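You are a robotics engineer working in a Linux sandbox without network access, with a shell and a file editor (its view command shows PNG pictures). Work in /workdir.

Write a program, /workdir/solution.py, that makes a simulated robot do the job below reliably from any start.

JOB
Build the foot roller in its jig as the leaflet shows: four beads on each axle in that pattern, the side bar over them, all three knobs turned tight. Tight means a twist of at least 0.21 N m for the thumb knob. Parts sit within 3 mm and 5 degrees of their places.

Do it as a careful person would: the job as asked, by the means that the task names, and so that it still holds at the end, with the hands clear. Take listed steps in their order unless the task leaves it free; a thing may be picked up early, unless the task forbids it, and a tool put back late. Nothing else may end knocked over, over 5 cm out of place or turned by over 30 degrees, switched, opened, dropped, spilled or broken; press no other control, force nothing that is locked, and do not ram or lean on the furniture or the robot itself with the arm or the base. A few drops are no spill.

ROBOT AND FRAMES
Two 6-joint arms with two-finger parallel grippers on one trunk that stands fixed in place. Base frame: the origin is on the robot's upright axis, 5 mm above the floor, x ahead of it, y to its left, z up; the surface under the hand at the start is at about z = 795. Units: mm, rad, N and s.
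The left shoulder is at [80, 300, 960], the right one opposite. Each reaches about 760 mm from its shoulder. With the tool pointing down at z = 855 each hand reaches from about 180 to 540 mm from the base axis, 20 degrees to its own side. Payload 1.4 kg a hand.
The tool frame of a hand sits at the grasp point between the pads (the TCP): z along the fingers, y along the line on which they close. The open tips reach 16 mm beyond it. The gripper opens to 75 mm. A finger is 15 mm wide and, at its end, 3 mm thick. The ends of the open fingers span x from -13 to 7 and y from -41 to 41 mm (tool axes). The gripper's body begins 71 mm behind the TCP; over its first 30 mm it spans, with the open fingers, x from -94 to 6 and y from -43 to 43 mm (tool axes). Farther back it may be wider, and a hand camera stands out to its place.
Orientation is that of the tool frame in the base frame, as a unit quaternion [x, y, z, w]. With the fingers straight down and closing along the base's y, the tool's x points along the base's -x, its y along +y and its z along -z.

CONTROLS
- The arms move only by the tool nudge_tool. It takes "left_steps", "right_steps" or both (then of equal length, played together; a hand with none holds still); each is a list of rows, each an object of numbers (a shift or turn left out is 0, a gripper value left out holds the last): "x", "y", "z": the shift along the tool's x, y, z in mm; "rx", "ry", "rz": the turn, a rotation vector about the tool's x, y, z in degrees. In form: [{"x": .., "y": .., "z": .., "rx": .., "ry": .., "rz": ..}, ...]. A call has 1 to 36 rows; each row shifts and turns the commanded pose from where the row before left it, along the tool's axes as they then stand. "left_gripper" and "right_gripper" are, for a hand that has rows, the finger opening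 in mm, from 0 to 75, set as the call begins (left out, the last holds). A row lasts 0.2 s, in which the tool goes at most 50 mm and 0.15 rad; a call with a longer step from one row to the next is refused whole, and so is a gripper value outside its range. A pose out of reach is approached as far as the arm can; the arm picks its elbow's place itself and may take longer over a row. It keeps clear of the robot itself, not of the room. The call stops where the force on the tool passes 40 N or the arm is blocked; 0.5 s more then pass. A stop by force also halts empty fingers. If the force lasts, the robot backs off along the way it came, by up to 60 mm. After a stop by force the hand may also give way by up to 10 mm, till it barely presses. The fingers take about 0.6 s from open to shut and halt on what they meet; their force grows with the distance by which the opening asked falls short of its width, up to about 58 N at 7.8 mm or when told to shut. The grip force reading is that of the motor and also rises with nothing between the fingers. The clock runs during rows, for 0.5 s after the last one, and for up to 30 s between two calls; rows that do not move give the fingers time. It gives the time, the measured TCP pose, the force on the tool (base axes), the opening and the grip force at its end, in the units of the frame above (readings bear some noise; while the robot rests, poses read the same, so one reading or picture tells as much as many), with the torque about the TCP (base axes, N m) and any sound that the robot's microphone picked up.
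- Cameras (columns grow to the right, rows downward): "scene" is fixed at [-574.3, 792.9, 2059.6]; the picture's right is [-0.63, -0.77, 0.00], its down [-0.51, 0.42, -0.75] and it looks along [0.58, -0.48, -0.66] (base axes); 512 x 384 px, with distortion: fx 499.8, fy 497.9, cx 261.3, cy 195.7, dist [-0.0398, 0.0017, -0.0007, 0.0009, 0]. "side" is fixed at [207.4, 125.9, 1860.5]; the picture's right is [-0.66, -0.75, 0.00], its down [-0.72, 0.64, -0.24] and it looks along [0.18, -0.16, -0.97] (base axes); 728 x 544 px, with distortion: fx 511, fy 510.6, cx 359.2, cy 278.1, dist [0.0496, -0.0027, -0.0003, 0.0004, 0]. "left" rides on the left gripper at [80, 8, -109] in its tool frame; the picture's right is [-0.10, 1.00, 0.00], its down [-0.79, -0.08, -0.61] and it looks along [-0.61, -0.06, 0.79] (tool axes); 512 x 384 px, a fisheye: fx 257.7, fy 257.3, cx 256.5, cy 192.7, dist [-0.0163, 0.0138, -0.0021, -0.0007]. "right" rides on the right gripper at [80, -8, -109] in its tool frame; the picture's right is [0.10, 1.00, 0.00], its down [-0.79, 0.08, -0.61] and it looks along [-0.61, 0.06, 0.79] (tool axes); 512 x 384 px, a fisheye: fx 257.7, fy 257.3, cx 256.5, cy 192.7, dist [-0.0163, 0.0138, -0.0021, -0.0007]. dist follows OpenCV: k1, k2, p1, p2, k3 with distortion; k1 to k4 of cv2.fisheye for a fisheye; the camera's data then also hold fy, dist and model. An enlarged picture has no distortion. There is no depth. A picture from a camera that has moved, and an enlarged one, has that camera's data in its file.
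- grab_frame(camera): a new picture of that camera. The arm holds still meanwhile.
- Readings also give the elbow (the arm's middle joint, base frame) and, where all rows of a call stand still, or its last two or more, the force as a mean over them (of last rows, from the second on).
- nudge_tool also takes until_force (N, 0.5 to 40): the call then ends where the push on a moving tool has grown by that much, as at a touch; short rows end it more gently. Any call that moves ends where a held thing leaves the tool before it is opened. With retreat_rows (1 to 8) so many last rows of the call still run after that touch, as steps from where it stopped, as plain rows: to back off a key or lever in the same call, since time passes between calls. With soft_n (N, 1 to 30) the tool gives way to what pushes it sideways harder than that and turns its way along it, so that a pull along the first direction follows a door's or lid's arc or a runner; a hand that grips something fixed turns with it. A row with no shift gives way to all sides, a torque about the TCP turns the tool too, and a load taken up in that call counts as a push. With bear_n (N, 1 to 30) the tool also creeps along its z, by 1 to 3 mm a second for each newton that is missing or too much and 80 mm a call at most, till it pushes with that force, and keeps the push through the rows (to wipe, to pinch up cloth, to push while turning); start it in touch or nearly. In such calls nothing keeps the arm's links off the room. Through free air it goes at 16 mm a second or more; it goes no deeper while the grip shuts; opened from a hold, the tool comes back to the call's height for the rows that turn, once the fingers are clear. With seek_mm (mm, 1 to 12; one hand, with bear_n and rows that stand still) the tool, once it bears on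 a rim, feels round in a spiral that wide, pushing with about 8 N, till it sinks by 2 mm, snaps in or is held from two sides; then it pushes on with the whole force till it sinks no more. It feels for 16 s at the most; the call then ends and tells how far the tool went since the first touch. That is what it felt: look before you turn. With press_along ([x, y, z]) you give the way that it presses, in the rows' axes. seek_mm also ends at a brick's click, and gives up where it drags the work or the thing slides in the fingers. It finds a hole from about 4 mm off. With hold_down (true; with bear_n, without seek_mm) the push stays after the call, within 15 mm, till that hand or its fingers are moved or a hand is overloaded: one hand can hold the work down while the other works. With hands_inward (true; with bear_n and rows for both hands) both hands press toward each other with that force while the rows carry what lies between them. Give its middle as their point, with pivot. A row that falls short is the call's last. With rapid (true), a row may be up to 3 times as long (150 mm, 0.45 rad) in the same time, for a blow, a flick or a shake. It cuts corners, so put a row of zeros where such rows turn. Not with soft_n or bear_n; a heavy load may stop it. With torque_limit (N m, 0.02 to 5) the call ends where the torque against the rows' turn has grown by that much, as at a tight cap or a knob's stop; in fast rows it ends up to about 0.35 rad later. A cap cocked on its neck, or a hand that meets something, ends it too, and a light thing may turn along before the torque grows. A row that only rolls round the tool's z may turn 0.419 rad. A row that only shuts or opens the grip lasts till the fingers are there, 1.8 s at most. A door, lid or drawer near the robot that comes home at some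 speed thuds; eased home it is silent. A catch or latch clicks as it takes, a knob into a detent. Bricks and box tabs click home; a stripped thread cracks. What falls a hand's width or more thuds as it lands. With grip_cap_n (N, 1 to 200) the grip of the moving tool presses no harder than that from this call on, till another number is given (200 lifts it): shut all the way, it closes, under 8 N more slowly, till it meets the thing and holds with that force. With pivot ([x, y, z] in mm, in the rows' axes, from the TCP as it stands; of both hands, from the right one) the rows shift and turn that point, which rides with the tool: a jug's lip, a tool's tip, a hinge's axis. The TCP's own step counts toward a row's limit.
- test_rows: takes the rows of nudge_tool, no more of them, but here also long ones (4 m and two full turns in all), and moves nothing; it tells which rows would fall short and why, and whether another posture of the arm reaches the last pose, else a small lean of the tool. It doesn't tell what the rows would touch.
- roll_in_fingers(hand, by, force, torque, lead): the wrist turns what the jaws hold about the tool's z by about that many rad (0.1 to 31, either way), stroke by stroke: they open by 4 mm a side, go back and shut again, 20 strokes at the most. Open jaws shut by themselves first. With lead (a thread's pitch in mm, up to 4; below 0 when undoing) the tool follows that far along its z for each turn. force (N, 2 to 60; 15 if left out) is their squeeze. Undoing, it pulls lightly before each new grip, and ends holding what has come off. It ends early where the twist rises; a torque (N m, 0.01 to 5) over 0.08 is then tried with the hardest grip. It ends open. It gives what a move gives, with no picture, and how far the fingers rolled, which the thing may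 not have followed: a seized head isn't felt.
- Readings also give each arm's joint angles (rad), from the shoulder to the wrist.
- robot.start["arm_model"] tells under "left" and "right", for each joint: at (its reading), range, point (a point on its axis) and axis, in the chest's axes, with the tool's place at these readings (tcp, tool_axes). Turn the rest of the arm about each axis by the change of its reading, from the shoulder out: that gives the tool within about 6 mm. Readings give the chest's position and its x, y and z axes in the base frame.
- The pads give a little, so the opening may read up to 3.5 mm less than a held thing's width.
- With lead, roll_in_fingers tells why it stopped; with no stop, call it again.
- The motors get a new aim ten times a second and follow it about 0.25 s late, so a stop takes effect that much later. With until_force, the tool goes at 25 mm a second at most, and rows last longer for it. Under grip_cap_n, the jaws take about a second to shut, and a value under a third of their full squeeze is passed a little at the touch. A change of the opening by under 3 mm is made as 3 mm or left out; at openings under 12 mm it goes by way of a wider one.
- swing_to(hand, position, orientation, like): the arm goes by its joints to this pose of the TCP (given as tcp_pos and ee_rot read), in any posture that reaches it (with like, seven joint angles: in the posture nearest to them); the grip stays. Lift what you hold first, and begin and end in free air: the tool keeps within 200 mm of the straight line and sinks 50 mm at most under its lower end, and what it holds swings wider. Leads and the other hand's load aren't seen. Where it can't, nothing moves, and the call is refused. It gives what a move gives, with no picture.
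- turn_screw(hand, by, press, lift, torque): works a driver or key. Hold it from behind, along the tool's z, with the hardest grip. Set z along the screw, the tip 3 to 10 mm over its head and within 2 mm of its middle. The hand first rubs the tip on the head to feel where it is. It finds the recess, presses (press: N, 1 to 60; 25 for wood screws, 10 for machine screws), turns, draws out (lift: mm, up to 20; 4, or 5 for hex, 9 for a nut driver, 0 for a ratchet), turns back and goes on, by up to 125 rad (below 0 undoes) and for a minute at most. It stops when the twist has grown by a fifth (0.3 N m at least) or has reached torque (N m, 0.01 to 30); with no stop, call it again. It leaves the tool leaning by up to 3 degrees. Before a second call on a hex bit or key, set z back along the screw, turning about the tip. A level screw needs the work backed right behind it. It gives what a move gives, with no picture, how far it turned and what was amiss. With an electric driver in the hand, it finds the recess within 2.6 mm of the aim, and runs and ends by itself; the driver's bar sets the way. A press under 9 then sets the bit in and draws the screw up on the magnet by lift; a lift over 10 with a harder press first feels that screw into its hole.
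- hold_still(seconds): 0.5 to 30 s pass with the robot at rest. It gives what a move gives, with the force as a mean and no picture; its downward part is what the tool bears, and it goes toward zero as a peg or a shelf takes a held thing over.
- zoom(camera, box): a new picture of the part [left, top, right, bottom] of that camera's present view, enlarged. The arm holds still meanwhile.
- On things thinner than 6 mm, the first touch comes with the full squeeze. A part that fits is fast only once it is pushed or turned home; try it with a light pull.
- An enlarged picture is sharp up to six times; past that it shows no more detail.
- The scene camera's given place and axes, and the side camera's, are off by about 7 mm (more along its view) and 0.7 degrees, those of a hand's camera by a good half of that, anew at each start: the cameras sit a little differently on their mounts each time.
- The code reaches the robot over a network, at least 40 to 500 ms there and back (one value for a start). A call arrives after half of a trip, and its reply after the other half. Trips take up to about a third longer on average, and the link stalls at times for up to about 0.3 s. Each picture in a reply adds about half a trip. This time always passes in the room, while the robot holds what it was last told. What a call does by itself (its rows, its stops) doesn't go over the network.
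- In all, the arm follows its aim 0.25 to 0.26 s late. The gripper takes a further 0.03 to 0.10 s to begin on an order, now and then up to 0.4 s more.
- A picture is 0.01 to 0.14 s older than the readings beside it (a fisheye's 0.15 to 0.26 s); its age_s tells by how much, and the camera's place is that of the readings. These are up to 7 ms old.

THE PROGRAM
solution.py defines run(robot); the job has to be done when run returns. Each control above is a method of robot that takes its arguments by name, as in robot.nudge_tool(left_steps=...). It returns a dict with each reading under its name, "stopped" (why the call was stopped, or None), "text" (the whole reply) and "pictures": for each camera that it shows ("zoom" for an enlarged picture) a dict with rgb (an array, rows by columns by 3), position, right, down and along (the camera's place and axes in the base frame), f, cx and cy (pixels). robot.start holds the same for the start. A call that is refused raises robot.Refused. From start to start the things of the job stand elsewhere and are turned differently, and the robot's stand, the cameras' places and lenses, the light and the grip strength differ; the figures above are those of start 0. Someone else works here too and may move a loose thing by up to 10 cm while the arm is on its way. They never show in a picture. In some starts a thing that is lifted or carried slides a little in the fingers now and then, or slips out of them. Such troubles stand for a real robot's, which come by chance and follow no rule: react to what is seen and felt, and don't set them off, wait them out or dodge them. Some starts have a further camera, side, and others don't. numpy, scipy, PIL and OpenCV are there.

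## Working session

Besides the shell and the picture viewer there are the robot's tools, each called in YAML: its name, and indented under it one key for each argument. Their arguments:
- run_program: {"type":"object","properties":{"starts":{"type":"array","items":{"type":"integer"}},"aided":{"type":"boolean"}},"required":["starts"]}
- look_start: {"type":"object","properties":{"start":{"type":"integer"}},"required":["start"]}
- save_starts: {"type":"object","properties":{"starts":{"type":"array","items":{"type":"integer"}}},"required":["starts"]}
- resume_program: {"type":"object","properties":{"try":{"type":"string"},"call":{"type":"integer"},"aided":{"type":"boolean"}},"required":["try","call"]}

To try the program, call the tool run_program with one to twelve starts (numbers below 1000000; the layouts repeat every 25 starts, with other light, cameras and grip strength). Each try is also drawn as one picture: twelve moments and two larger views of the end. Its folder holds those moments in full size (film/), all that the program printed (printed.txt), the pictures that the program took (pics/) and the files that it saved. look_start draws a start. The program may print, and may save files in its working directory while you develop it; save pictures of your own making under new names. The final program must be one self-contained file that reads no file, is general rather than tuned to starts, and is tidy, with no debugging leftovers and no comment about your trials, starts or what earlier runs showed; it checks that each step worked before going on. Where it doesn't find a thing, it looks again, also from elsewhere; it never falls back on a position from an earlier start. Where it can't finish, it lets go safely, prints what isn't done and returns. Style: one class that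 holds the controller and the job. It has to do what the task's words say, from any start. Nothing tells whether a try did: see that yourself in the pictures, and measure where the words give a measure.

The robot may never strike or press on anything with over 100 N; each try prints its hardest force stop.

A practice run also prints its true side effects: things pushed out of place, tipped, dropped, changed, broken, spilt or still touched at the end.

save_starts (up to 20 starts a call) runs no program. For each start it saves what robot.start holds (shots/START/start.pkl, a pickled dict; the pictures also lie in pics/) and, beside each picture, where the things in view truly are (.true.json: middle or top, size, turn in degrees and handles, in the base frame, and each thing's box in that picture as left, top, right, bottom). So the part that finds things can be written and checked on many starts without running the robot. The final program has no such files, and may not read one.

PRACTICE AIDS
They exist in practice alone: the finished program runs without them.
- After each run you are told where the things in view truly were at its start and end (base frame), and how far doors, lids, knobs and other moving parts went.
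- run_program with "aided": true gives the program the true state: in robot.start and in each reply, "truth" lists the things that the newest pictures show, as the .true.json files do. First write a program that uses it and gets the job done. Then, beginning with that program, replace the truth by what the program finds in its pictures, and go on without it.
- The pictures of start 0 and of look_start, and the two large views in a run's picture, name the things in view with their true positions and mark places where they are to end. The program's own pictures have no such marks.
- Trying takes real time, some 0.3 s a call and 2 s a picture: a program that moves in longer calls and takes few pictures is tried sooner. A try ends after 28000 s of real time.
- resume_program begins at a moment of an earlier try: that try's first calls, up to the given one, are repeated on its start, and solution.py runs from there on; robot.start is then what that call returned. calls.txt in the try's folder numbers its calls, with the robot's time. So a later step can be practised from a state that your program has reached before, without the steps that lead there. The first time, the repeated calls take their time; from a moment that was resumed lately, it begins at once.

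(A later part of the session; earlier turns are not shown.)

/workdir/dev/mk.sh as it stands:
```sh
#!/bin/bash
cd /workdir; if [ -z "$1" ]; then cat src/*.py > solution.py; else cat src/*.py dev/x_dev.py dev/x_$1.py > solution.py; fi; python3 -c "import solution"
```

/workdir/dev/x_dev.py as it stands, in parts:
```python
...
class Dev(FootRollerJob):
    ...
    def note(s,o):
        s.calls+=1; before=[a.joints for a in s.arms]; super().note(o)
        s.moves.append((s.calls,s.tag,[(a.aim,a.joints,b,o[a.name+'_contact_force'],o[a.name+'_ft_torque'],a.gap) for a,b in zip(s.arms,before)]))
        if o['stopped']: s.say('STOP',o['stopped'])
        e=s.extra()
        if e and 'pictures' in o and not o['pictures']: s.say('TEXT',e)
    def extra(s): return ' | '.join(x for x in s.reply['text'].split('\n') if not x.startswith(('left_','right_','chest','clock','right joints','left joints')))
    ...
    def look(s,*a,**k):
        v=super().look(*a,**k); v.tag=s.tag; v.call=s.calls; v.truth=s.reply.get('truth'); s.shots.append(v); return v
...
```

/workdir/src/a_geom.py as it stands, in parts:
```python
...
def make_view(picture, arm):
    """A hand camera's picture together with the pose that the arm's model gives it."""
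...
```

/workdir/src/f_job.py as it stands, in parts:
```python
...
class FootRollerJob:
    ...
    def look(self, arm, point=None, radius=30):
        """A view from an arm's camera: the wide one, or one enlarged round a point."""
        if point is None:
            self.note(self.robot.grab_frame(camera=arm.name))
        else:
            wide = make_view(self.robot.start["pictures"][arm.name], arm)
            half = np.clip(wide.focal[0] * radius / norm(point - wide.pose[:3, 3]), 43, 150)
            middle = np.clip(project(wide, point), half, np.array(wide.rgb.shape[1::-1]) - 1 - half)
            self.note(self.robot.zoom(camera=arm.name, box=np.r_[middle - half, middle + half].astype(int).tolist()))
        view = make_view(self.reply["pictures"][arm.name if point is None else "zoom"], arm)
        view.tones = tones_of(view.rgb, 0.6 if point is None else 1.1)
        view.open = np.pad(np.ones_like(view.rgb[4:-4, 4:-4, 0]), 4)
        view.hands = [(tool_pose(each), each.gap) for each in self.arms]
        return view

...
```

run_program:
  starts: [0,1,2,5,9,12,23,8]
  aided: true

```text
start 0: the program crashed; ended at 5 s after 4 calls; force stops 0; side effects: none; picture: runs/009_start0/film.png
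truly, at the start (base frame, mm): grooved roller bead middle [558.0, -206.0, 814.0], turned -113.0 degrees; knobbly roller bead middle [506.0, 197.0, 817.0], turned -85.0 degrees; knobbly roller bead middle [333.0, -276.0, 817.0], turned -88.0 degrees; grooved roller bead middle [271.0, 151.0, 817.0], turned -112.0 degrees; smooth roller bead middle [421.0, 322.0, 808.0], turned -29.0 degrees; grooved roller bead middle [409.0, -342.0, 815.0], turned 134.0 degrees; grooved roller bead middle [269.0, 252.0, 817.0], turned -108.0 degrees; smooth roller bead middle [325.0, -347.0, 814.0], turned -60.0 degrees; grooved roller bead middle [305.0, -188.0, 817.0], turned -21.0 degrees; knobbly roller bead middle [536.0, -316.0, 817.0], turned 11.0 degrees; knobbly roller bead middle [350.0, 104.0, 817.0], turned 116.0 degrees; grooved roller bead middle [346.0, 280.0, 813.0], turned -62.0 degrees; roller side bar middle [368.0, -35.0, 820.0], turned -88.0 degrees; thumb knob middle [284.0, -105.0, 816.0], turned -1.0 degrees; thumb knob middle [418.0, 133.0, 816.0], turned -145.0 degrees; thumb knob middle [281.0, 80.0, 816.0], turned -168.0 degrees
truly, at the end (base frame, mm): grooved roller bead middle [558.0, -206.0, 814.0], turned -113.0 degrees; knobbly roller bead middle [506.0, 197.0, 817.0], turned -85.0 degrees; knobbly roller bead middle [333.0, -276.0, 817.0], turned -88.0 degrees; grooved roller bead middle [271.0, 151.0, 817.0], turned -112.0 degrees; smooth roller bead middle [421.0, 322.0, 808.0], turned -29.0 degrees; grooved roller bead middle [409.0, -342.0, 815.0], turned 134.0 degrees; grooved roller bead middle [269.0, 252.0, 817.0], turned -108.0 degrees; smooth roller bead middle [325.0, -347.0, 814.0], turned -60.0 degrees; grooved roller bead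 middle [305.0, -188.0, 817.0], turned -21.0 degrees; knobbly roller bead middle [536.0, -316.0, 817.0], turned 11.0 degrees; knobbly roller bead middle [350.0, 104.0, 817.0], turned 116.0 degrees; grooved roller bead middle [346.0, 280.0, 813.0], turned -62.0 degrees; roller side bar middle [368.0, -35.0, 820.0], turned -88.0 degrees; thumb knob middle [284.0, -105.0, 816.0], turned -1.0 degrees; thumb knob middle [418.0, 133.0, 816.0], turned -145.0 degrees; thumb knob middle [281.0, 80.0, 816.0], turned -168.0 degrees
Traceback (most recent call last):
  File "solution.py", line 821, in run
    try: main(d)
         ~~~~^^^
  File "solution.py", line 825, in main
    d.tag='survey'; d.survey(); d.say(len(d.spots),d.miss*257,time.time()-d.t0)
                    ~~~~~~~~^^
  File "solution.py", line 785, in survey
    views.append(self.look(arm))
                 ~~~~~~~~~^^^^^
  File "solution.py", line 816, in look
    v=super().look(*a,**k); v.tag=s.tag; v.call=s.calls; v.truth=s.reply.get('truth'); s.shots.append(v); return v
  File "solution.py", line 764, in look
    self.note(self.robot.grab_frame(camera=arm.name))
    ~~~~~~~~~^^^^^^^^^^^^^^^^^^^^^^^^^^^^^^^^^^^^^^^^
  File "solution.py", line 807, in note
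    s.calls+=1; before=[a.joints for a in s.arms]; super().note(o)
                                                   ~~~~~~~~~~~~^^^
  File "solution.py", line 729, in note
    joints = read_joints(arm, reply)
  File "solution.py", line 149, in read_joints
    q = arm.signs * (np.delete(reply[arm.name + "_joint angles"], 2) - [0, 0, 0, 0, np.pi / 2, 0])
                               ~~~~~^^^^^^^^^^^^^^^^^^^^^^^^^^^^
KeyError: 'left_joint angles'

During handling of the above exception, another exception occurred:

Traceback (most recent call last):
  File "solution.py", line 822, in run
    except Exception: d.say(traceback.format_exc()); print(traceback.format_exc()[-300:])
                      ~~~~~^^^^^^^^^^^^^^^^^^^^^^^^
  File "solution.py", line 805, in say
    def say(s,*a): print('[%d %.0f]'%(s.calls,s.reply['clock']),*a,file=s.f,flush=True)
                                              ~~~~~~~^^^^^^^^^
KeyError: 'clock'

start 1: the program crashed; ended at 6 s after 4 calls; force stops 0; side effects: none; picture: runs/009_start1/film.png
truly, at the start (base frame, mm): grooved roller bead middle [411.0, -191.0, 830.0], turned -89.0 degrees; knobbly roller bead middle [474.0, 114.0, 830.0], turned -156.0 degrees; knobbly roller bead middle [317.0, -299.0, 830.0], turned -48.0 degrees; grooved roller bead middle [554.0, 191.0, 826.0], turned -168.0 degrees; smooth roller bead middle [487.0, 268.0, 830.0], turned -48.0 degrees; grooved roller bead middle [402.0, -338.0, 826.0], turned -41.0 degrees; grooved roller bead middle [410.0, 284.0, 827.0], turned -68.0 degrees; smooth roller bead middle [499.0, -277.0, 830.0], turned 157.0 degrees; grooved roller bead middle [344.0, -204.0, 830.0], turned 35.0 degrees; knobbly roller bead middle [491.0, -189.0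, 830.0], turned -89.0 degrees; knobbly roller bead middle [397.0, 118.0, 830.0], turned -176.0 degrees; grooved roller bead middle [339.0, 218.0, 830.0], turned 65.0 degrees; roller side bar middle [370.0, -27.0, 833.0], turned -89.0 degrees; thumb knob middle [256.0, 48.0, 821.0], turned 75.0 degrees; thumb knob middle [278.0, -118.0, 828.0], turned -151.0 degrees; thumb knob middle [304.0, 132.0, 828.0], turned -37.0 degrees
truly, at the end (base frame, mm): grooved roller bead middle [411.0, -191.0, 830.0], turned -89.0 degrees; knobbly roller bead middle [474.0, 114.0, 830.0], turned -156.0 degrees; knobbly roller bead middle [317.0, -299.0, 830.0], turned -48.0 degrees; grooved roller bead middle [554.0, 191.0, 826.0], turned -168.0 degrees; smooth roller bead middle [487.0, 268.0, 830.0], turned -48.0 degrees; grooved roller bead middle [402.0, -338.0, 826.0], turned -41.0 degrees; grooved roller bead middle [410.0, 284.0, 827.0], turned -68.0 degrees; smooth roller bead middle [499.0, -277.0, 830.0], turned 157.0 degrees; grooved roller bead middle [344.0, -204.0, 830.0], turned 35.0 degrees; knobbly roller bead middle [491.0, -189.0, 830.0], turned -89.0 degrees; knobbly roller bead middle [397.0, 118.0, 830.0], turned -176.0 degrees; grooved roller bead middle [339.0, 218.0, 830.0], turned 65.0 degrees; roller side bar middle [370.0, -27.0, 833.0], turned -89.0 degrees; thumb knob middle [256.0, 48.0, 821.0], turned 75.0 degrees; thumb knob middle [278.0, -118.0, 828.0], turned -151.0 degrees; thumb knob middle [304.0, 132.0, 828.0], turned -37.0 degrees
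Traceback (most recent call last):
  File "solution.py", line 821, in run
    try: main(d)
         ~~~~^^^
  File "solution.py", line 825, in main
    d.tag='survey'; d.survey(); d.say(len(d.spots),d.miss*257,time.time()-d.t0)
                    ~~~~~~~~^^
  File "solution.py", line 785, in survey
    views.append(self.look(arm))
                 ~~~~~~~~~^^^^^
  File "solution.py", line 816, in look
    v=super().look(*a,**k); v.tag=s.tag; v.call=s.calls; v.truth=s.reply.get('truth'); s.shots.append(v); return v
  File "solution.py", line 764, in look
    self.note(self.robot.grab_frame(camera=arm.name))
    ~~~~~~~~~^^^^^^^^^^^^^^^^^^^^^^^^^^^^^^^^^^^^^^^^
  File "solution.py", line 807, in note
    s.calls+=1; before=[a.joints for a in s.arms]; super().note(o)
                                                   ~~~~~~~~~~~~^^^
  File "solution.py", line 729, in note
    joints = read_joints(arm, reply)
  File "solution.py", line 149, in read_joints
    q = arm.signs * (np.delete(reply[arm.name + "_joint angles"], 2) - [0, 0, 0, 0, np.pi / 2, 0])
                               ~~~~~^^^^^^^^^^^^^^^^^^^^^^^^^^^^
KeyError: 'left_joint angles'

During handling of the above exception, another exception occurred:

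Traceback (most recent call last):
  File "solution.py", line 822, in run
    except Exception: d.say(traceback.format_exc()); print(traceback.format_exc()[-300:])
                      ~~~~~^^^^^^^^^^^^^^^^^^^^^^^^
  File "solution.py", line 805, in say
    def say(s,*a): print('[%d %.0f]'%(s.calls,s.reply['clock']),*a,file=s.f,flush=True)
                                              ~~~~~~~^^^^^^^^^
KeyError: 'clock'

start 2: the program crashed; ended at 6 s after 4 calls; force stops 0; side effects: none; picture: runs/009_start2/film.png
truly, at the start (base frame, mm): grooved roller bead middle [392.0, -250.0, 824.0], turned 37.0 degrees; knobbly roller bead middle [350.0, 71.0, 824.0], turned -25.0 degrees; knobbly roller bead middle [298.0, -381.0, 822.0], turned -155.0 degrees; grooved roller bead middle [270.0, 32.0, 824.0], turned -131.0 degrees; smooth roller bead middle [284.0, 214.0, 815.0], turned -11.0 degrees; grooved roller bead middle [428.0, -369.0, 824.0], turned 153.0 degrees; grooved roller bead middle [390.0, 244.0, 815.0], turned 1.0 degrees; smooth roller bead middle [531.0, -350.0, 824.0], turned 81.0 degrees; grooved roller bead middle [285.0, -246.0, 822.0], turned 148.0 degrees; knobbly roller bead middle [436.0, 79.0, 824.0], turned -17.0 degrees; knobbly roller bead middle [307.0, -131.0, 824.0], turned 136.0 degrees; grooved roller bead middle [472.0, 194.0, 824.0], turned 98.0 degrees; roller side bar middle [374.0, -101.0, 827.0], turned -84.0 degrees; thumb knob middle [308.0, -34.0, 823.0], turned 82.0 degrees; thumb knob middle [542.0, 92.0, 814.0], turned -87.0 degrees; thumb knob middle [330.0, -305.0, 823.0], turned -134.0 degrees
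truly, at the end (base frame, mm): grooved roller bead middle [392.0, -250.0, 824.0], turned 37.0 degrees; knobbly roller bead middle [350.0, 71.0, 824.0], turned -25.0 degrees; knobbly roller bead middle [298.0, -381.0, 822.0], turned -155.0 degrees; grooved roller bead middle [270.0, 32.0, 824.0], turned -131.0 degrees; smooth roller bead middle [284.0, 214.0, 815.0], turned -11.0 degrees; grooved roller bead middle [428.0, -369.0, 824.0], turned 153.0 degrees; grooved roller bead middle [390.0, 244.0, 815.0], turned 1.0 degrees; smooth roller bead middle [531.0, -350.0, 824.0], turned 81.0 degrees; grooved roller bead middle [285.0, -246.0, 822.0], turned 148.0 degrees; knobbly roller bead middle [436.0, 79.0, 824.0], turned -17.0 degrees; knobbly roller bead middle [307.0, -131.0, 824.0], turned 136.0 degrees; grooved roller bead middle [472.0, 194.0, 824.0], turned 98.0 degrees; roller side bar middle [374.0, -101.0, 827.0], turned -84.0 degrees; thumb knob middle [308.0, -34.0, 823.0], turned 82.0 degrees; thumb knob middle [542.0, 92.0, 814.0], turned -87.0 degrees; thumb knob middle [330.0, -305.0, 823.0], turned -134.0 degrees
Traceback (most recent call last):
  File "solution.py", line 821, in run
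    try: main(d)
         ~~~~^^^
  File "solution.py", line 825, in main
    d.tag='survey'; d.survey(); d.say(len(d.spots),d.miss*257,time.time()-d.t0)
                    ~~~~~~~~^^
  File "solution.py", line 785, in survey
    views.append(self.look(arm))
                 ~~~~~~~~~^^^^^
  File "solution.py", line 816, in look
    v=super().look(*a,**k); v.tag=s.tag; v.call=s.calls; v.truth=s.reply.get('truth'); s.shots.append(v); return v
  File "solution.py", line 764, in look
    self.note(self.robot.grab_frame(camera=arm.name))
    ~~~~~~~~~^^^^^^^^^^^^^^^^^^^^^^^^^^^^^^^^^^^^^^^^
  File "solution.py", line 807, in note
    s.calls+=1; before=[a.joints for a in s.arms]; super().note(o)
                                                   ~~~~~~~~~~~~^^^
  File "solution.py", line 729, in note
    joints = read_joints(arm, reply)
  File "solution.py", line 149, in read_joints
    q = arm.signs * (np.delete(reply[arm.name + "_joint angles"], 2) - [0, 0, 0, 0, np.pi / 2, 0])
                               ~~~~~^^^^^^^^^^^^^^^^^^^^^^^^^^^^
KeyError: 'left_joint angles'

During handling of the above exception, another exception occurred:

Traceback (most recent call last):
  File "solution.py", line 822, in run
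    except Exception: d.say(traceback.format_exc()); print(traceback.format_exc()[-300:])
                      ~~~~~^^^^^^^^^^^^^^^^^^^^^^^^
  File "solution.py", line 805, in say
    def say(s,*a): print('[%d %.0f]'%(s.calls,s.reply['clock']),*a,file=s.f,flush=True)
                                              ~~~~~~~^^^^^^^^^
KeyError: 'clock'

start 5: the program crashed; ended at 6 s after 4 calls; force stops 0; side effects: none; picture: runs/009_start5/film.png
truly, at the start (base frame, mm): grooved roller bead middle [492.0, -212.0, 822.0], turned -90.0 degrees; knobbly roller bead middle [637.0, 105.0, 819.0], turned -80.0 degrees; knobbly roller bead middle [358.0, -333.0, 822.0], turned 84.0 degrees; grooved roller bead middle [413.0, 118.0, 822.0], turned -90.0 degrees; smooth roller bead middle [569.0, 220.0, 822.0], turned 172.0 degrees; grooved roller bead middle [486.0, -393.0, 813.0], turned 105.0 degrees; grooved roller bead middle [538.0, 301.0, 813.0], turned 153.0 degrees; smooth roller bead middle [572.0, -288.0, 822.0], turned -90.0 degrees; grooved roller bead middle [350.0, -227.0, 820.0], turned -73.0 degrees; knobbly roller bead middle [367.0, -115.0, 822.0], turned 108.0 degrees; knobbly roller bead middle [537.0, 119.0, 822.0], turned -150.0 degrees; grooved roller bead middle [355.0, 258.0, 818.0], turned 85.0 degrees; roller side bar middle [455.0, -47.0, 825.0], turned -90.0 degrees; thumb knob middle [347.0, -7.0, 811.0], turned -2.0 degrees; thumb knob middle [347.0, 106.0, 812.0], turned 67.0 degrees; thumb knob middle [495.0, -270.0, 820.0], turned -89.0 degrees
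truly, at the end (base frame, mm): grooved roller bead middle [492.0, -212.0, 822.0], turned -90.0 degrees; knobbly roller bead middle [637.0, 105.0, 819.0], turned -80.0 degrees; knobbly roller bead middle [358.0, -333.0, 822.0], turned 84.0 degrees; grooved roller bead middle [413.0, 118.0, 822.0], turned -90.0 degrees; smooth roller bead middle [569.0, 220.0, 822.0], turned 172.0 degrees; grooved roller bead middle [486.0, -393.0, 813.0], turned 105.0 degrees; grooved roller bead middle [538.0, 301.0, 813.0], turned 153.0 degrees; smooth roller bead middle [572.0, -288.0, 822.0], turned -90.0 degrees; grooved roller bead middle [350.0, -227.0, 820.0], turned -73.0 degrees; knobbly roller bead middle [367.0, -115.0, 822.0], turned 108.0 degrees; knobbly roller bead middle [537.0, 119.0, 822.0], turned -150.0 degrees; grooved roller bead middle [355.0, 258.0, 818.0], turned 85.0 degrees; roller side bar middle [455.0, -47.0, 825.0], turned -90.0 degrees; thumb knob middle [347.0, -7.0, 811.0], turned -2.0 degrees; thumb knob middle [347.0, 106.0, 812.0], turned 67.0 degrees; thumb knob middle [495.0, -270.0, 820.0], turned -89.0 degrees
Traceback (most recent call last):
  File "solution.py", line 821, in run
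    try: main(d)
         ~~~~^^^
  File "solution.py", line 825, in main
    d.tag='survey'; d.survey(); d.say(len(d.spots),d.miss*257,time.time()-d.t0)
                    ~~~~~~~~^^
  File "solution.py", line 785, in survey
    views.append(self.look(arm))
                 ~~~~~~~~~^^^^^
  File "solution.py", line 816, in look
    v=super().look(*a,**k); v.tag=s.tag; v.call=s.calls; v.truth=s.reply.get('truth'); s.shots.append(v); return v
  File "solution.py", line 764, in look
    self.note(self.robot.grab_frame(camera=arm.name))
    ~~~~~~~~~^^^^^^^^^^^^^^^^^^^^^^^^^^^^^^^^^^^^^^^^
  File "solution.py", line 807, in note
    s.calls+=1; before=[a.joints for a in s.arms]; super().note(o)
                                                   ~~~~~~~~~~~~^^^
  File "solution.py", line 729, in note
    joints = read_joints(arm, reply)
  File "solution.py", line 149, in read_joints
    q = arm.signs * (np.delete(reply[arm.name + "_joint angles"], 2) - [0, 0, 0, 0, np.pi / 2, 0])
                               ~~~~~^^^^^^^^^^^^^^^^^^^^^^^^^^^^
KeyError: 'left_joint angles'

During handling of the above exception, another exception occurred:

Traceback (most recent call last):
  File "solution.py", line 822, in run
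    except Exception: d.say(traceback.format_exc()); print(traceback.format_exc()[-300:])
                      ~~~~~^^^^^^^^^^^^^^^^^^^^^^^^
  File "solution.py", line 805, in say
    def say(s,*a): print('[%d %.0f]'%(s.calls,s.reply['clock']),*a,file=s.f,flush=True)
                                              ~~~~~~~^^^^^^^^^
KeyError: 'clock'

start 9: the program crashed; ended at 5 s after 4 calls; force stops 0; side effects: none; picture: runs/009_start9/film.png
truly, at the start (base frame, mm): grooved roller bead middle [421.0, -221.0, 817.0], turned -95.0 degrees; knobbly roller bead middle [564.0, 103.0, 817.0], turned 47.0 degrees; knobbly roller bead middle [334.0, -288.0, 817.0], turned -95.0 degrees; grooved roller bead middle [317.0, -143.0, 817.0], turned -112.0 degrees; smooth roller bead middle [552.0, 210.0, 817.0], turned 175.0 degrees; grooved roller bead middle [303.0, -361.0, 813.0], turned 45.0 degrees; grooved roller bead middle [418.0, 194.0, 817.0], turned -96.0 degrees; smooth roller bead middle [494.0, -303.0, 817.0], turned -95.0 degrees; grooved roller bead middle [295.0, -221.0, 817.0], turned -102.0 degrees; knobbly roller bead middle [588.0, -11.0, 814.0], turned 156.0 degrees; knobbly roller bead middle [450.0, 108.0, 817.0], turned -95.0 degrees; grooved roller bead middle [304.0, 179.0, 813.0], turned 153.0 degrees; roller side bar middle [397.0, -53.0, 820.0], turned -95.0 degrees; thumb knob middle [363.0, 128.0, 816.0], turned 31.0 degrees; thumb knob middle [292.0, 71.0, 808.0], turned 111.0 degrees; thumb knob middle [328.0, -37.0, 816.0], turned 48.0 degrees
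truly, at the end (base frame, mm): grooved roller bead middle [421.0, -221.0, 817.0], turned -95.0 degrees; knobbly roller bead middle [564.0, 103.0, 817.0], turned 47.0 degrees; knobbly roller bead middle [334.0, -288.0, 817.0], turned -95.0 degrees; grooved roller bead middle [317.0, -143.0, 817.0], turned -112.0 degrees; smooth roller bead middle [552.0, 210.0, 817.0], turned 175.0 degrees; grooved roller bead middle [303.0, -361.0, 813.0], turned 45.0 degrees; grooved roller bead middle [418.0, 194.0, 817.0], turned -96.0 degrees; smooth roller bead middle [494.0, -303.0, 817.0], turned -95.0 degrees; grooved roller bead middle [295.0, -221.0, 817.0], turned -102.0 degrees; knobbly roller bead middle [588.0, -11.0, 814.0], turned 156.0 degrees; knobbly roller bead middle [450.0, 108.0, 817.0], turned -95.0 degrees; grooved roller bead middle [304.0, 179.0, 813.0], turned 153.0 degrees; roller side bar middle [397.0, -53.0, 820.0], turned -95.0 degrees; thumb knob middle [363.0, 128.0, 816.0], turned 31.0 degrees; thumb knob middle [292.0, 71.0, 808.0], turned 111.0 degrees; thumb knob middle [328.0, -37.0, 816.0], turned 48.0 degrees
Traceback (most recent call last):
  File "solution.py", line 821, in run
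    try: main(d)
         ~~~~^^^
  File "solution.py", line 825, in main
    d.tag='survey'; d.survey(); d.say(len(d.spots),d.miss*257,time.time()-d.t0)
                    ~~~~~~~~^^
  File "solution.py", line 785, in survey
    views.append(self.look(arm))
                 ~~~~~~~~~^^^^^
  File "solution.py", line 816, in look
    v=super().look(*a,**k); v.tag=s.tag; v.call=s.calls; v.truth=s.reply.get('truth'); s.shots.append(v); return v
  File "solution.py", line 764, in look
    self.note(self.robot.grab_frame(camera=arm.name))
    ~~~~~~~~~^^^^^^^^^^^^^^^^^^^^^^^^^^^^^^^^^^^^^^^^
  File "solution.py", line 807, in note
    s.calls+=1; before=[a.joints for a in s.arms]; super().note(o)
                                                   ~~~~~~~~~~~~^^^
  File "solution.py", line 729, in note
    joints = read_joints(arm, reply)
  File "solution.py", line 149, in read_joints
    q = arm.signs * (np.delete(reply[arm.name + "_joint angles"], 2) - [0, 0, 0, 0, np.pi / 2, 0])
                               ~~~~~^^^^^^^^^^^^^^^^^^^^^^^^^^^^
KeyError: 'left_joint angles'

During handling of the above exception, another exception occurred:

Traceback (most recent call last):
  File "solution.py", line 822, in run
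    except Exception: d.say(traceback.format_exc()); print(traceback.format_exc()[-300:])
                      ~~~~~^^^^^^^^^^^^^^^^^^^^^^^^
  File "solution.py", line 805, in say
    def say(s,*a): print('[%d %.0f]'%(s.calls,s.reply['clock']),*a,file=s.f,flush=True)
                                              ~~~~~~~^^^^^^^^^
KeyError: 'clock'

start 12: the program crashed; ended at 6 s after 4 calls; force stops 0; side effects: none; picture: runs/009_start12/film.png
truly, at the start (base frame, mm): grooved roller bead middle [444.0, -184.0, 832.0], turned -62.0 degrees; knobbly roller bead middle [636.0, 151.0, 832.0], turned -114.0 degrees; knobbly roller bead middle [475.0, -375.0, 823.0], turned 4.0 degrees; grooved roller bead middle [619.0, 248.0, 832.0], turned 168.0 degrees; smooth roller bead middle [523.0, 417.0, 823.0], turned -18.0 degrees; grooved roller bead middle [469.0, -281.0, 832.0], turned -6.0 degrees; grooved roller bead middle [531.0, 342.0, 823.0], turned -140.0 degrees; smooth roller bead middle [331.0, -213.0, 828.0], turned -137.0 degrees; grooved roller bead middle [381.0, -106.0, 832.0], turned -75.0 degrees; knobbly roller bead middle [630.0, -148.0, 829.0], turned 22.0 degrees; knobbly roller bead middle [505.0, 174.0, 832.0], turned -93.0 degrees; grooved roller bead middle [460.0, 325.0, 828.0], turned 104.0 degrees; roller side bar middle [457.0, 12.0, 835.0], turned -93.0 degrees; thumb knob middle [363.0, 43.0, 830.0], turned 32.0 degrees; thumb knob middle [398.0, 155.0, 830.0], turned 52.0 degrees; thumb knob middle [548.0, -171.0, 830.0], turned 64.0 degrees
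truly, at the end (base frame, mm): grooved roller bead middle [444.0, -184.0, 832.0], turned -62.0 degrees; knobbly roller bead middle [636.0, 151.0, 832.0], turned -114.0 degrees; knobbly roller bead middle [475.0, -375.0, 823.0], turned 4.0 degrees; grooved roller bead middle [619.0, 248.0, 832.0], turned 168.0 degrees; smooth roller bead middle [523.0, 417.0, 823.0], turned -18.0 degrees; grooved roller bead middle [469.0, -281.0, 832.0], turned -6.0 degrees; grooved roller bead middle [531.0, 342.0, 823.0], turned -140.0 degrees; smooth roller bead middle [331.0, -213.0, 828.0], turned -137.0 degrees; grooved roller bead middle [381.0, -106.0, 832.0], turned -75.0 degrees; knobbly roller bead middle [630.0, -148.0, 829.0], turned 22.0 degrees; knobbly roller bead middle [505.0, 174.0, 832.0], turned -93.0 degrees; grooved roller bead middle [460.0, 325.0, 828.0], turned 104.0 degrees; roller side bar middle [457.0, 12.0, 835.0], turned -93.0 degrees; thumb knob middle [363.0, 43.0, 830.0], turned 32.0 degrees; thumb knob middle [398.0, 155.0, 830.0], turned 52.0 degrees; thumb knob middle [548.0, -171.0, 830.0], turned 64.0 degrees
Traceback (most recent call last):
  File "solution.py", line 821, in run
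    try: main(d)
         ~~~~^^^
  File "solution.py", line 825, in main
    d.tag='survey'; d.survey(); d.say(len(d.spots),d.miss*257,time.time()-d.t0)
                    ~~~~~~~~^^
  File "solution.py", line 785, in survey
    views.append(self.look(arm))
                 ~~~~~~~~~^^^^^
  File "solution.py", line 816, in look
    v=super().look(*a,**k); v.tag=s.tag; v.call=s.calls; v.truth=s.reply.get('truth'); s.shots.append(v); return v
  File "solution.py", line 764, in look
    self.note(self.robot.grab_frame(camera=arm.name))
    ~~~~~~~~~^^^^^^^^^^^^^^^^^^^^^^^^^^^^^^^^^^^^^^^^
  File "solution.py", line 807, in note
    s.calls+=1; before=[a.joints for a in s.arms]; super().note(o)
                                                   ~~~~~~~~~~~~^^^
  File "solution.py", line 729, in note
    joints = read_joints(arm, reply)
  File "solution.py", line 149, in read_joints
    q = arm.signs * (np.delete(reply[arm.name + "_joint angles"], 2) - [0, 0, 0, 0, np.pi / 2, 0])
                               ~~~~~^^^^^^^^^^^^^^^^^^^^^^^^^^^^
KeyError: 'left_joint angles'

During handling of the above exception, another exception occurred:

Traceback (most recent call last):
  File "solution.py", line 822, in run
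    except Exception: d.say(traceback.format_exc()); print(traceback.format_exc()[-300:])
                      ~~~~~^^^^^^^^^^^^^^^^^^^^^^^^
  File "solution.py", line 805, in say
    def say(s,*a): print('[%d %.0f]'%(s.calls,s.reply['clock']),*a,file=s.f,flush=True)
                                              ~~~~~~~^^^^^^^^^
KeyError: 'clock'

start 23: the program crashed; ended at 5 s after 4 calls; force stops 0; side effects: none; picture: runs/009_start23/film.png
truly, at the start (base frame, mm): grooved roller bead middle [530.0, -203.0, 820.0], turned -86.0 degrees; knobbly roller bead middle [647.0, 232.0, 816.0], turned 104.0 degrees; knobbly roller bead middle [454.0, -342.0, 820.0], turned 55.0 degrees; grooved roller bead middle [387.0, 120.0, 820.0], turned 115.0 degrees; smooth roller bead middle [540.0, 219.0, 820.0], turned -107.0 degrees; grooved roller bead middle [516.0, -280.0, 820.0], turned 96.0 degrees; grooved roller bead middle [366.0, 232.0, 820.0], turned -87.0 degrees; smooth roller bead middle [628.0, -303.0, 820.0], turned -25.0 degrees; grooved roller bead middle [390.0, -240.0, 818.0], turned -62.0 degrees; knobbly roller bead middle [679.0, -180.0, 815.0], turned 89.0 degrees; knobbly roller bead middle [650.0, 138.0, 817.0], turned 7.0 degrees; grooved roller bead middle [487.0, 298.0, 811.0], turned -76.0 degrees; roller side bar middle [442.0, -131.0, 815.0], turned -2.0 degrees; thumb knob middle [404.0, 20.0, 818.0], turned -86.0 degrees; thumb knob middle [386.0, -27.0, 818.0], turned 80.0 degrees; thumb knob middle [475.0, 150.0, 818.0], turned 12.0 degrees
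truly, at the end (base frame, mm): grooved roller bead middle [530.0, -203.0, 820.0], turned -86.0 degrees; knobbly roller bead middle [647.0, 232.0, 816.0], turned 104.0 degrees; knobbly roller bead middle [454.0, -342.0, 820.0], turned 55.0 degrees; grooved roller bead middle [387.0, 120.0, 820.0], turned 115.0 degrees; smooth roller bead middle [540.0, 219.0, 820.0], turned -107.0 degrees; grooved roller bead middle [516.0, -280.0, 820.0], turned 96.0 degrees; grooved roller bead middle [366.0, 232.0, 820.0], turned -87.0 degrees; smooth roller bead middle [628.0, -303.0, 820.0], turned -25.0 degrees; grooved roller bead middle [390.0, -240.0, 818.0], turned -62.0 degrees; knobbly roller bead middle [679.0, -180.0, 815.0], turned 89.0 degrees; knobbly roller bead middle [650.0, 138.0, 817.0], turned 7.0 degrees; grooved roller bead middle [487.0, 298.0, 811.0], turned -76.0 degrees; roller side bar middle [442.0, -131.0, 815.0], turned -2.0 degrees; thumb knob middle [404.0, 20.0, 818.0], turned -86.0 degrees; thumb knob middle [386.0, -27.0, 818.0], turned 80.0 degrees; thumb knob middle [475.0, 150.0, 818.0], turned 12.0 degrees
Traceback (most recent call last):
  File "solution.py", line 821, in run
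    try: main(d)
         ~~~~^^^
  File "solution.py", line 825, in main
    d.tag='survey'; d.survey(); d.say(len(d.spots),d.miss*257,time.time()-d.t0)
                    ~~~~~~~~^^
  File "solution.py", line 785, in survey
    views.append(self.look(arm))
                 ~~~~~~~~~^^^^^
  File "solution.py", line 816, in look
    v=super().look(*a,**k); v.tag=s.tag; v.call=s.calls; v.truth=s.reply.get('truth'); s.shots.append(v); return v
  File "solution.py", line 764, in look
    self.note(self.robot.grab_frame(camera=arm.name))
    ~~~~~~~~~^^^^^^^^^^^^^^^^^^^^^^^^^^^^^^^^^^^^^^^^
  File "solution.py", line 807, in note
    s.calls+=1; before=[a.joints for a in s.arms]; super().note(o)
                                                   ~~~~~~~~~~~~^^^
  File "solution.py", line 729, in note
    joints = read_joints(arm, reply)
  File "solution.py", line 149, in read_joints
    q = arm.signs * (np.delete(reply[arm.name + "_joint angles"], 2) - [0, 0, 0, 0, np.pi / 2, 0])
                               ~~~~~^^^^^^^^^^^^^^^^^^^^^^^^^^^^
KeyError: 'left_joint angles'

During handling of the above exception, another exception occurred:

Traceback (most recent call last):
  File "solution.py", line 822, in run
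    except Exception: d.say(traceback.format_exc()); print(traceback.format_exc()[-300:])
                      ~~~~~^^^^^^^^^^^^^^^^^^^^^^^^
  File "solution.py", line 805, in say
    def say(s,*a): print('[%d %.0f]'%(s.calls,s.reply['clock']),*a,file=s.f,flush=True)
                                              ~~~~~~~^^^^^^^^^
KeyError: 'clock'

start 8: the program crashed; ended at 5 s after 4 calls; force stops 0; side effects: none; picture: runs/009_start8/film.png
truly, at the start (base frame, mm): grooved roller bead middle [235.0, -99.0, 812.0], turned 42.0 degrees; knobbly roller bead middle [495.0, 165.0, 814.0], turned 92.0 degrees; knobbly roller bead middle [225.0, -243.0, 809.0], turned 49.0 degrees; grooved roller bead middle [258.0, 167.0, 814.0], turned -172.0 degrees; smooth roller bead middle [417.0, 241.0, 814.0], turned -48.0 degrees; grooved roller bead middle [328.0, -328.0, 810.0], turned 148.0 degrees; grooved roller bead middle [271.0, 293.0, 811.0], turned -79.0 degrees; smooth roller bead middle [424.0, -326.0, 810.0], turned 42.0 degrees; grooved roller bead middle [305.0, -183.0, 814.0], turned 100.0 degrees; knobbly roller bead middle [525.0, -242.0, 810.0], turned -86.0 degrees; knobbly roller bead middle [375.0, 151.0, 814.0], turned -90.0 degrees; grooved roller bead middle [349.0, 248.0, 814.0], turned 1.0 degrees; roller side bar middle [338.0, -14.0, 817.0], turned -90.0 degrees; thumb knob middle [501.0, 78.0, 812.0], turned 67.0 degrees; thumb knob middle [409.0, -142.0, 812.0], turned -170.0 degrees; thumb knob middle [224.0, -174.0, 806.0], turned -91.0 degrees
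truly, at the end (base frame, mm): grooved roller bead middle [235.0, -99.0, 812.0], turned 42.0 degrees; knobbly roller bead middle [495.0, 165.0, 814.0], turned 92.0 degrees; knobbly roller bead middle [225.0, -243.0, 809.0], turned 49.0 degrees; grooved roller bead middle [258.0, 167.0, 814.0], turned -172.0 degrees; smooth roller bead middle [417.0, 241.0, 814.0], turned -48.0 degrees; grooved roller bead middle [328.0, -328.0, 810.0], turned 148.0 degrees; grooved roller bead middle [271.0, 293.0, 811.0], turned -79.0 degrees; smooth roller bead middle [424.0, -326.0, 810.0], turned 42.0 degrees; grooved roller bead middle [305.0, -183.0, 814.0], turned 100.0 degrees; knobbly roller bead middle [525.0, -242.0, 810.0], turned -86.0 degrees; knobbly roller bead middle [375.0, 151.0, 814.0], turned -90.0 degrees; grooved roller bead middle [349.0, 248.0, 814.0], turned 1.0 degrees; roller side bar middle [338.0, -14.0, 817.0], turned -90.0 degrees; thumb knob middle [501.0, 78.0, 812.0], turned 67.0 degrees; thumb knob middle [409.0, -142.0, 812.0], turned -170.0 degrees; thumb knob middle [224.0, -174.0, 806.0], turned -91.0 degrees
Traceback (most recent call last):
  File "solution.py", line 821, in run
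    try: main(d)
         ~~~~^^^
  File "solution.py", line 825, in main
    d.tag='survey'; d.survey(); d.say(len(d.spots),d.miss*257,time.time()-d.t0)
                    ~~~~~~~~^^
  File "solution.py", line 785, in survey
    views.append(self.look(arm))
                 ~~~~~~~~~^^^^^
  File "solution.py", line 816, in look
    v=super().look(*a,**k); v.tag=s.tag; v.call=s.calls; v.truth=s.reply.get('truth'); s.shots.append(v); return v
  File "solution.py", line 764, in look
    self.note(self.robot.grab_frame(camera=arm.name))
    ~~~~~~~~~^^^^^^^^^^^^^^^^^^^^^^^^^^^^^^^^^^^^^^^^
  File "solution.py", line 807, in note
    s.calls+=1; before=[a.joints for a in s.arms]; super().note(o)
                                                   ~~~~~~~~~~~~^^^
  File "solution.py", line 729, in note
    joints = read_joints(arm, reply)
  File "solution.py", line 149, in read_joints
    q = arm.signs * (np.delete(reply[arm.name + "_joint angles"], 2) - [0, 0, 0, 0, np.pi / 2, 0])
                               ~~~~~^^^^^^^^^^^^^^^^^^^^^^^^^^^^
KeyError: 'left_joint angles'

During handling of the above exception, another exception occurred:

Traceback (most recent call last):
  File "solution.py", line 822, in run
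    except Exception: d.say(traceback.format_exc()); print(traceback.format_exc()[-300:])
                      ~~~~~^^^^^^^^^^^^^^^^^^^^^^^^
  File "solution.py", line 805, in say
    def say(s,*a): print('[%d %.0f]'%(s.calls,s.reply['clock']),*a,file=s.f,flush=True)
                                              ~~~~~~~^^^^^^^^^
KeyError: 'clock'
```

```bash
cd /workdir && python3 - <<'EOF'
s=open('src/f_job.py').read()
s=s.replace('''            self.note(self.robot.grab_frame(camera=arm.name))
''','''            picture = self.robot.grab_frame(camera=arm.name)["pictures"][arm.name]
''').replace('''            self.note(self.robot.zoom(camera=arm.name, box=np.r_[middle - half, middle + half].astype(int).tolist()))
        view = make_view(self.reply["pictures"][arm.name if point is None else "zoom"], arm)
''','''            box = np.r_[middle - half, middle + half].astype(int).tolist()
            picture = self.robot.zoom(camera=arm.name, box=box)["pictures"]["zoom"]
        view = make_view(picture, arm)
''')
open('src/f_job.py','w').write(s)
s=open('dev/x_dev.py').read()
s=s.replace("v=super().look(*a,**k); v.tag","v=super().look(*a,**k); s.calls+=1; v.tag")
s=s.replace("if e and 'pictures' in o and not o['pictures']:","if e:")
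open('dev/x_dev.py','w').write(s)
EOF
dev/mk.sh survey
```

```text
(no output)
```

run_program:
  starts: [0]
  aided: true

```text
start 0: the program ran to its end; ended at 230 s after 156 calls; force stops 0; side effects: none; picture: runs/010_start0/film.png
truly, at the start (base frame, mm): grooved roller bead middle [558.0, -206.0, 814.0], turned -113.0 degrees; knobbly roller bead middle [506.0, 197.0, 817.0], turned -85.0 degrees; knobbly roller bead middle [333.0, -276.0, 817.0], turned -88.0 degrees; grooved roller bead middle [271.0, 151.0, 817.0], turned -112.0 degrees; smooth roller bead middle [421.0, 322.0, 808.0], turned -29.0 degrees; grooved roller bead middle [409.0, -342.0, 815.0], turned 134.0 degrees; grooved roller bead middle [269.0, 252.0, 817.0], turned -108.0 degrees; smooth roller bead middle [325.0, -347.0, 814.0], turned -60.0 degrees; grooved roller bead middle [305.0, -188.0, 817.0], turned -21.0 degrees; knobbly roller bead middle [536.0, -316.0, 817.0], turned 11.0 degrees; knobbly roller bead middle [350.0, 104.0, 817.0], turned 116.0 degrees; grooved roller bead middle [346.0, 280.0, 813.0], turned -62.0 degrees; roller side bar middle [368.0, -35.0, 820.0], turned -88.0 degrees; thumb knob middle [284.0, -105.0, 816.0], turned -1.0 degrees; thumb knob middle [418.0, 133.0, 816.0], turned -145.0 degrees; thumb knob middle [281.0, 80.0, 816.0], turned -168.0 degrees
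truly, at the end (base frame, mm): grooved roller bead middle [558.0, -206.0, 814.0], turned -113.0 degrees; knobbly roller bead middle [506.0, 197.0, 817.0], turned -85.0 degrees; knobbly roller bead middle [333.0, -276.0, 817.0], turned -88.0 degrees; grooved roller bead middle [271.0, 151.0, 817.0], turned -112.0 degrees; smooth roller bead middle [421.0, 322.0, 808.0], turned -29.0 degrees; grooved roller bead middle [409.0, -342.0, 815.0], turned 134.0 degrees; grooved roller bead middle [269.0, 252.0, 817.0], turned -108.0 degrees; smooth roller bead middle [325.0, -347.0, 814.0], turned -60.0 degrees; grooved roller bead middle [305.0, -188.0, 817.0], turned -21.0 degrees; knobbly roller bead middle [536.0, -316.0, 817.0], turned 11.0 degrees; knobbly roller bead middle [350.0, 104.0, 817.0], turned 116.0 degrees; grooved roller bead middle [346.0, 280.0, 813.0], turned -62.0 degrees; roller side bar middle [368.0, -35.0, 820.0], turned -88.0 degrees; thumb knob middle [284.0, -105.0, 816.0], turned -1.0 degrees; thumb knob middle [418.0, 133.0, 816.0], turned -145.0 degrees; thumb knob middle [281.0, 80.0, 816.0], turned -168.0 degrees
```

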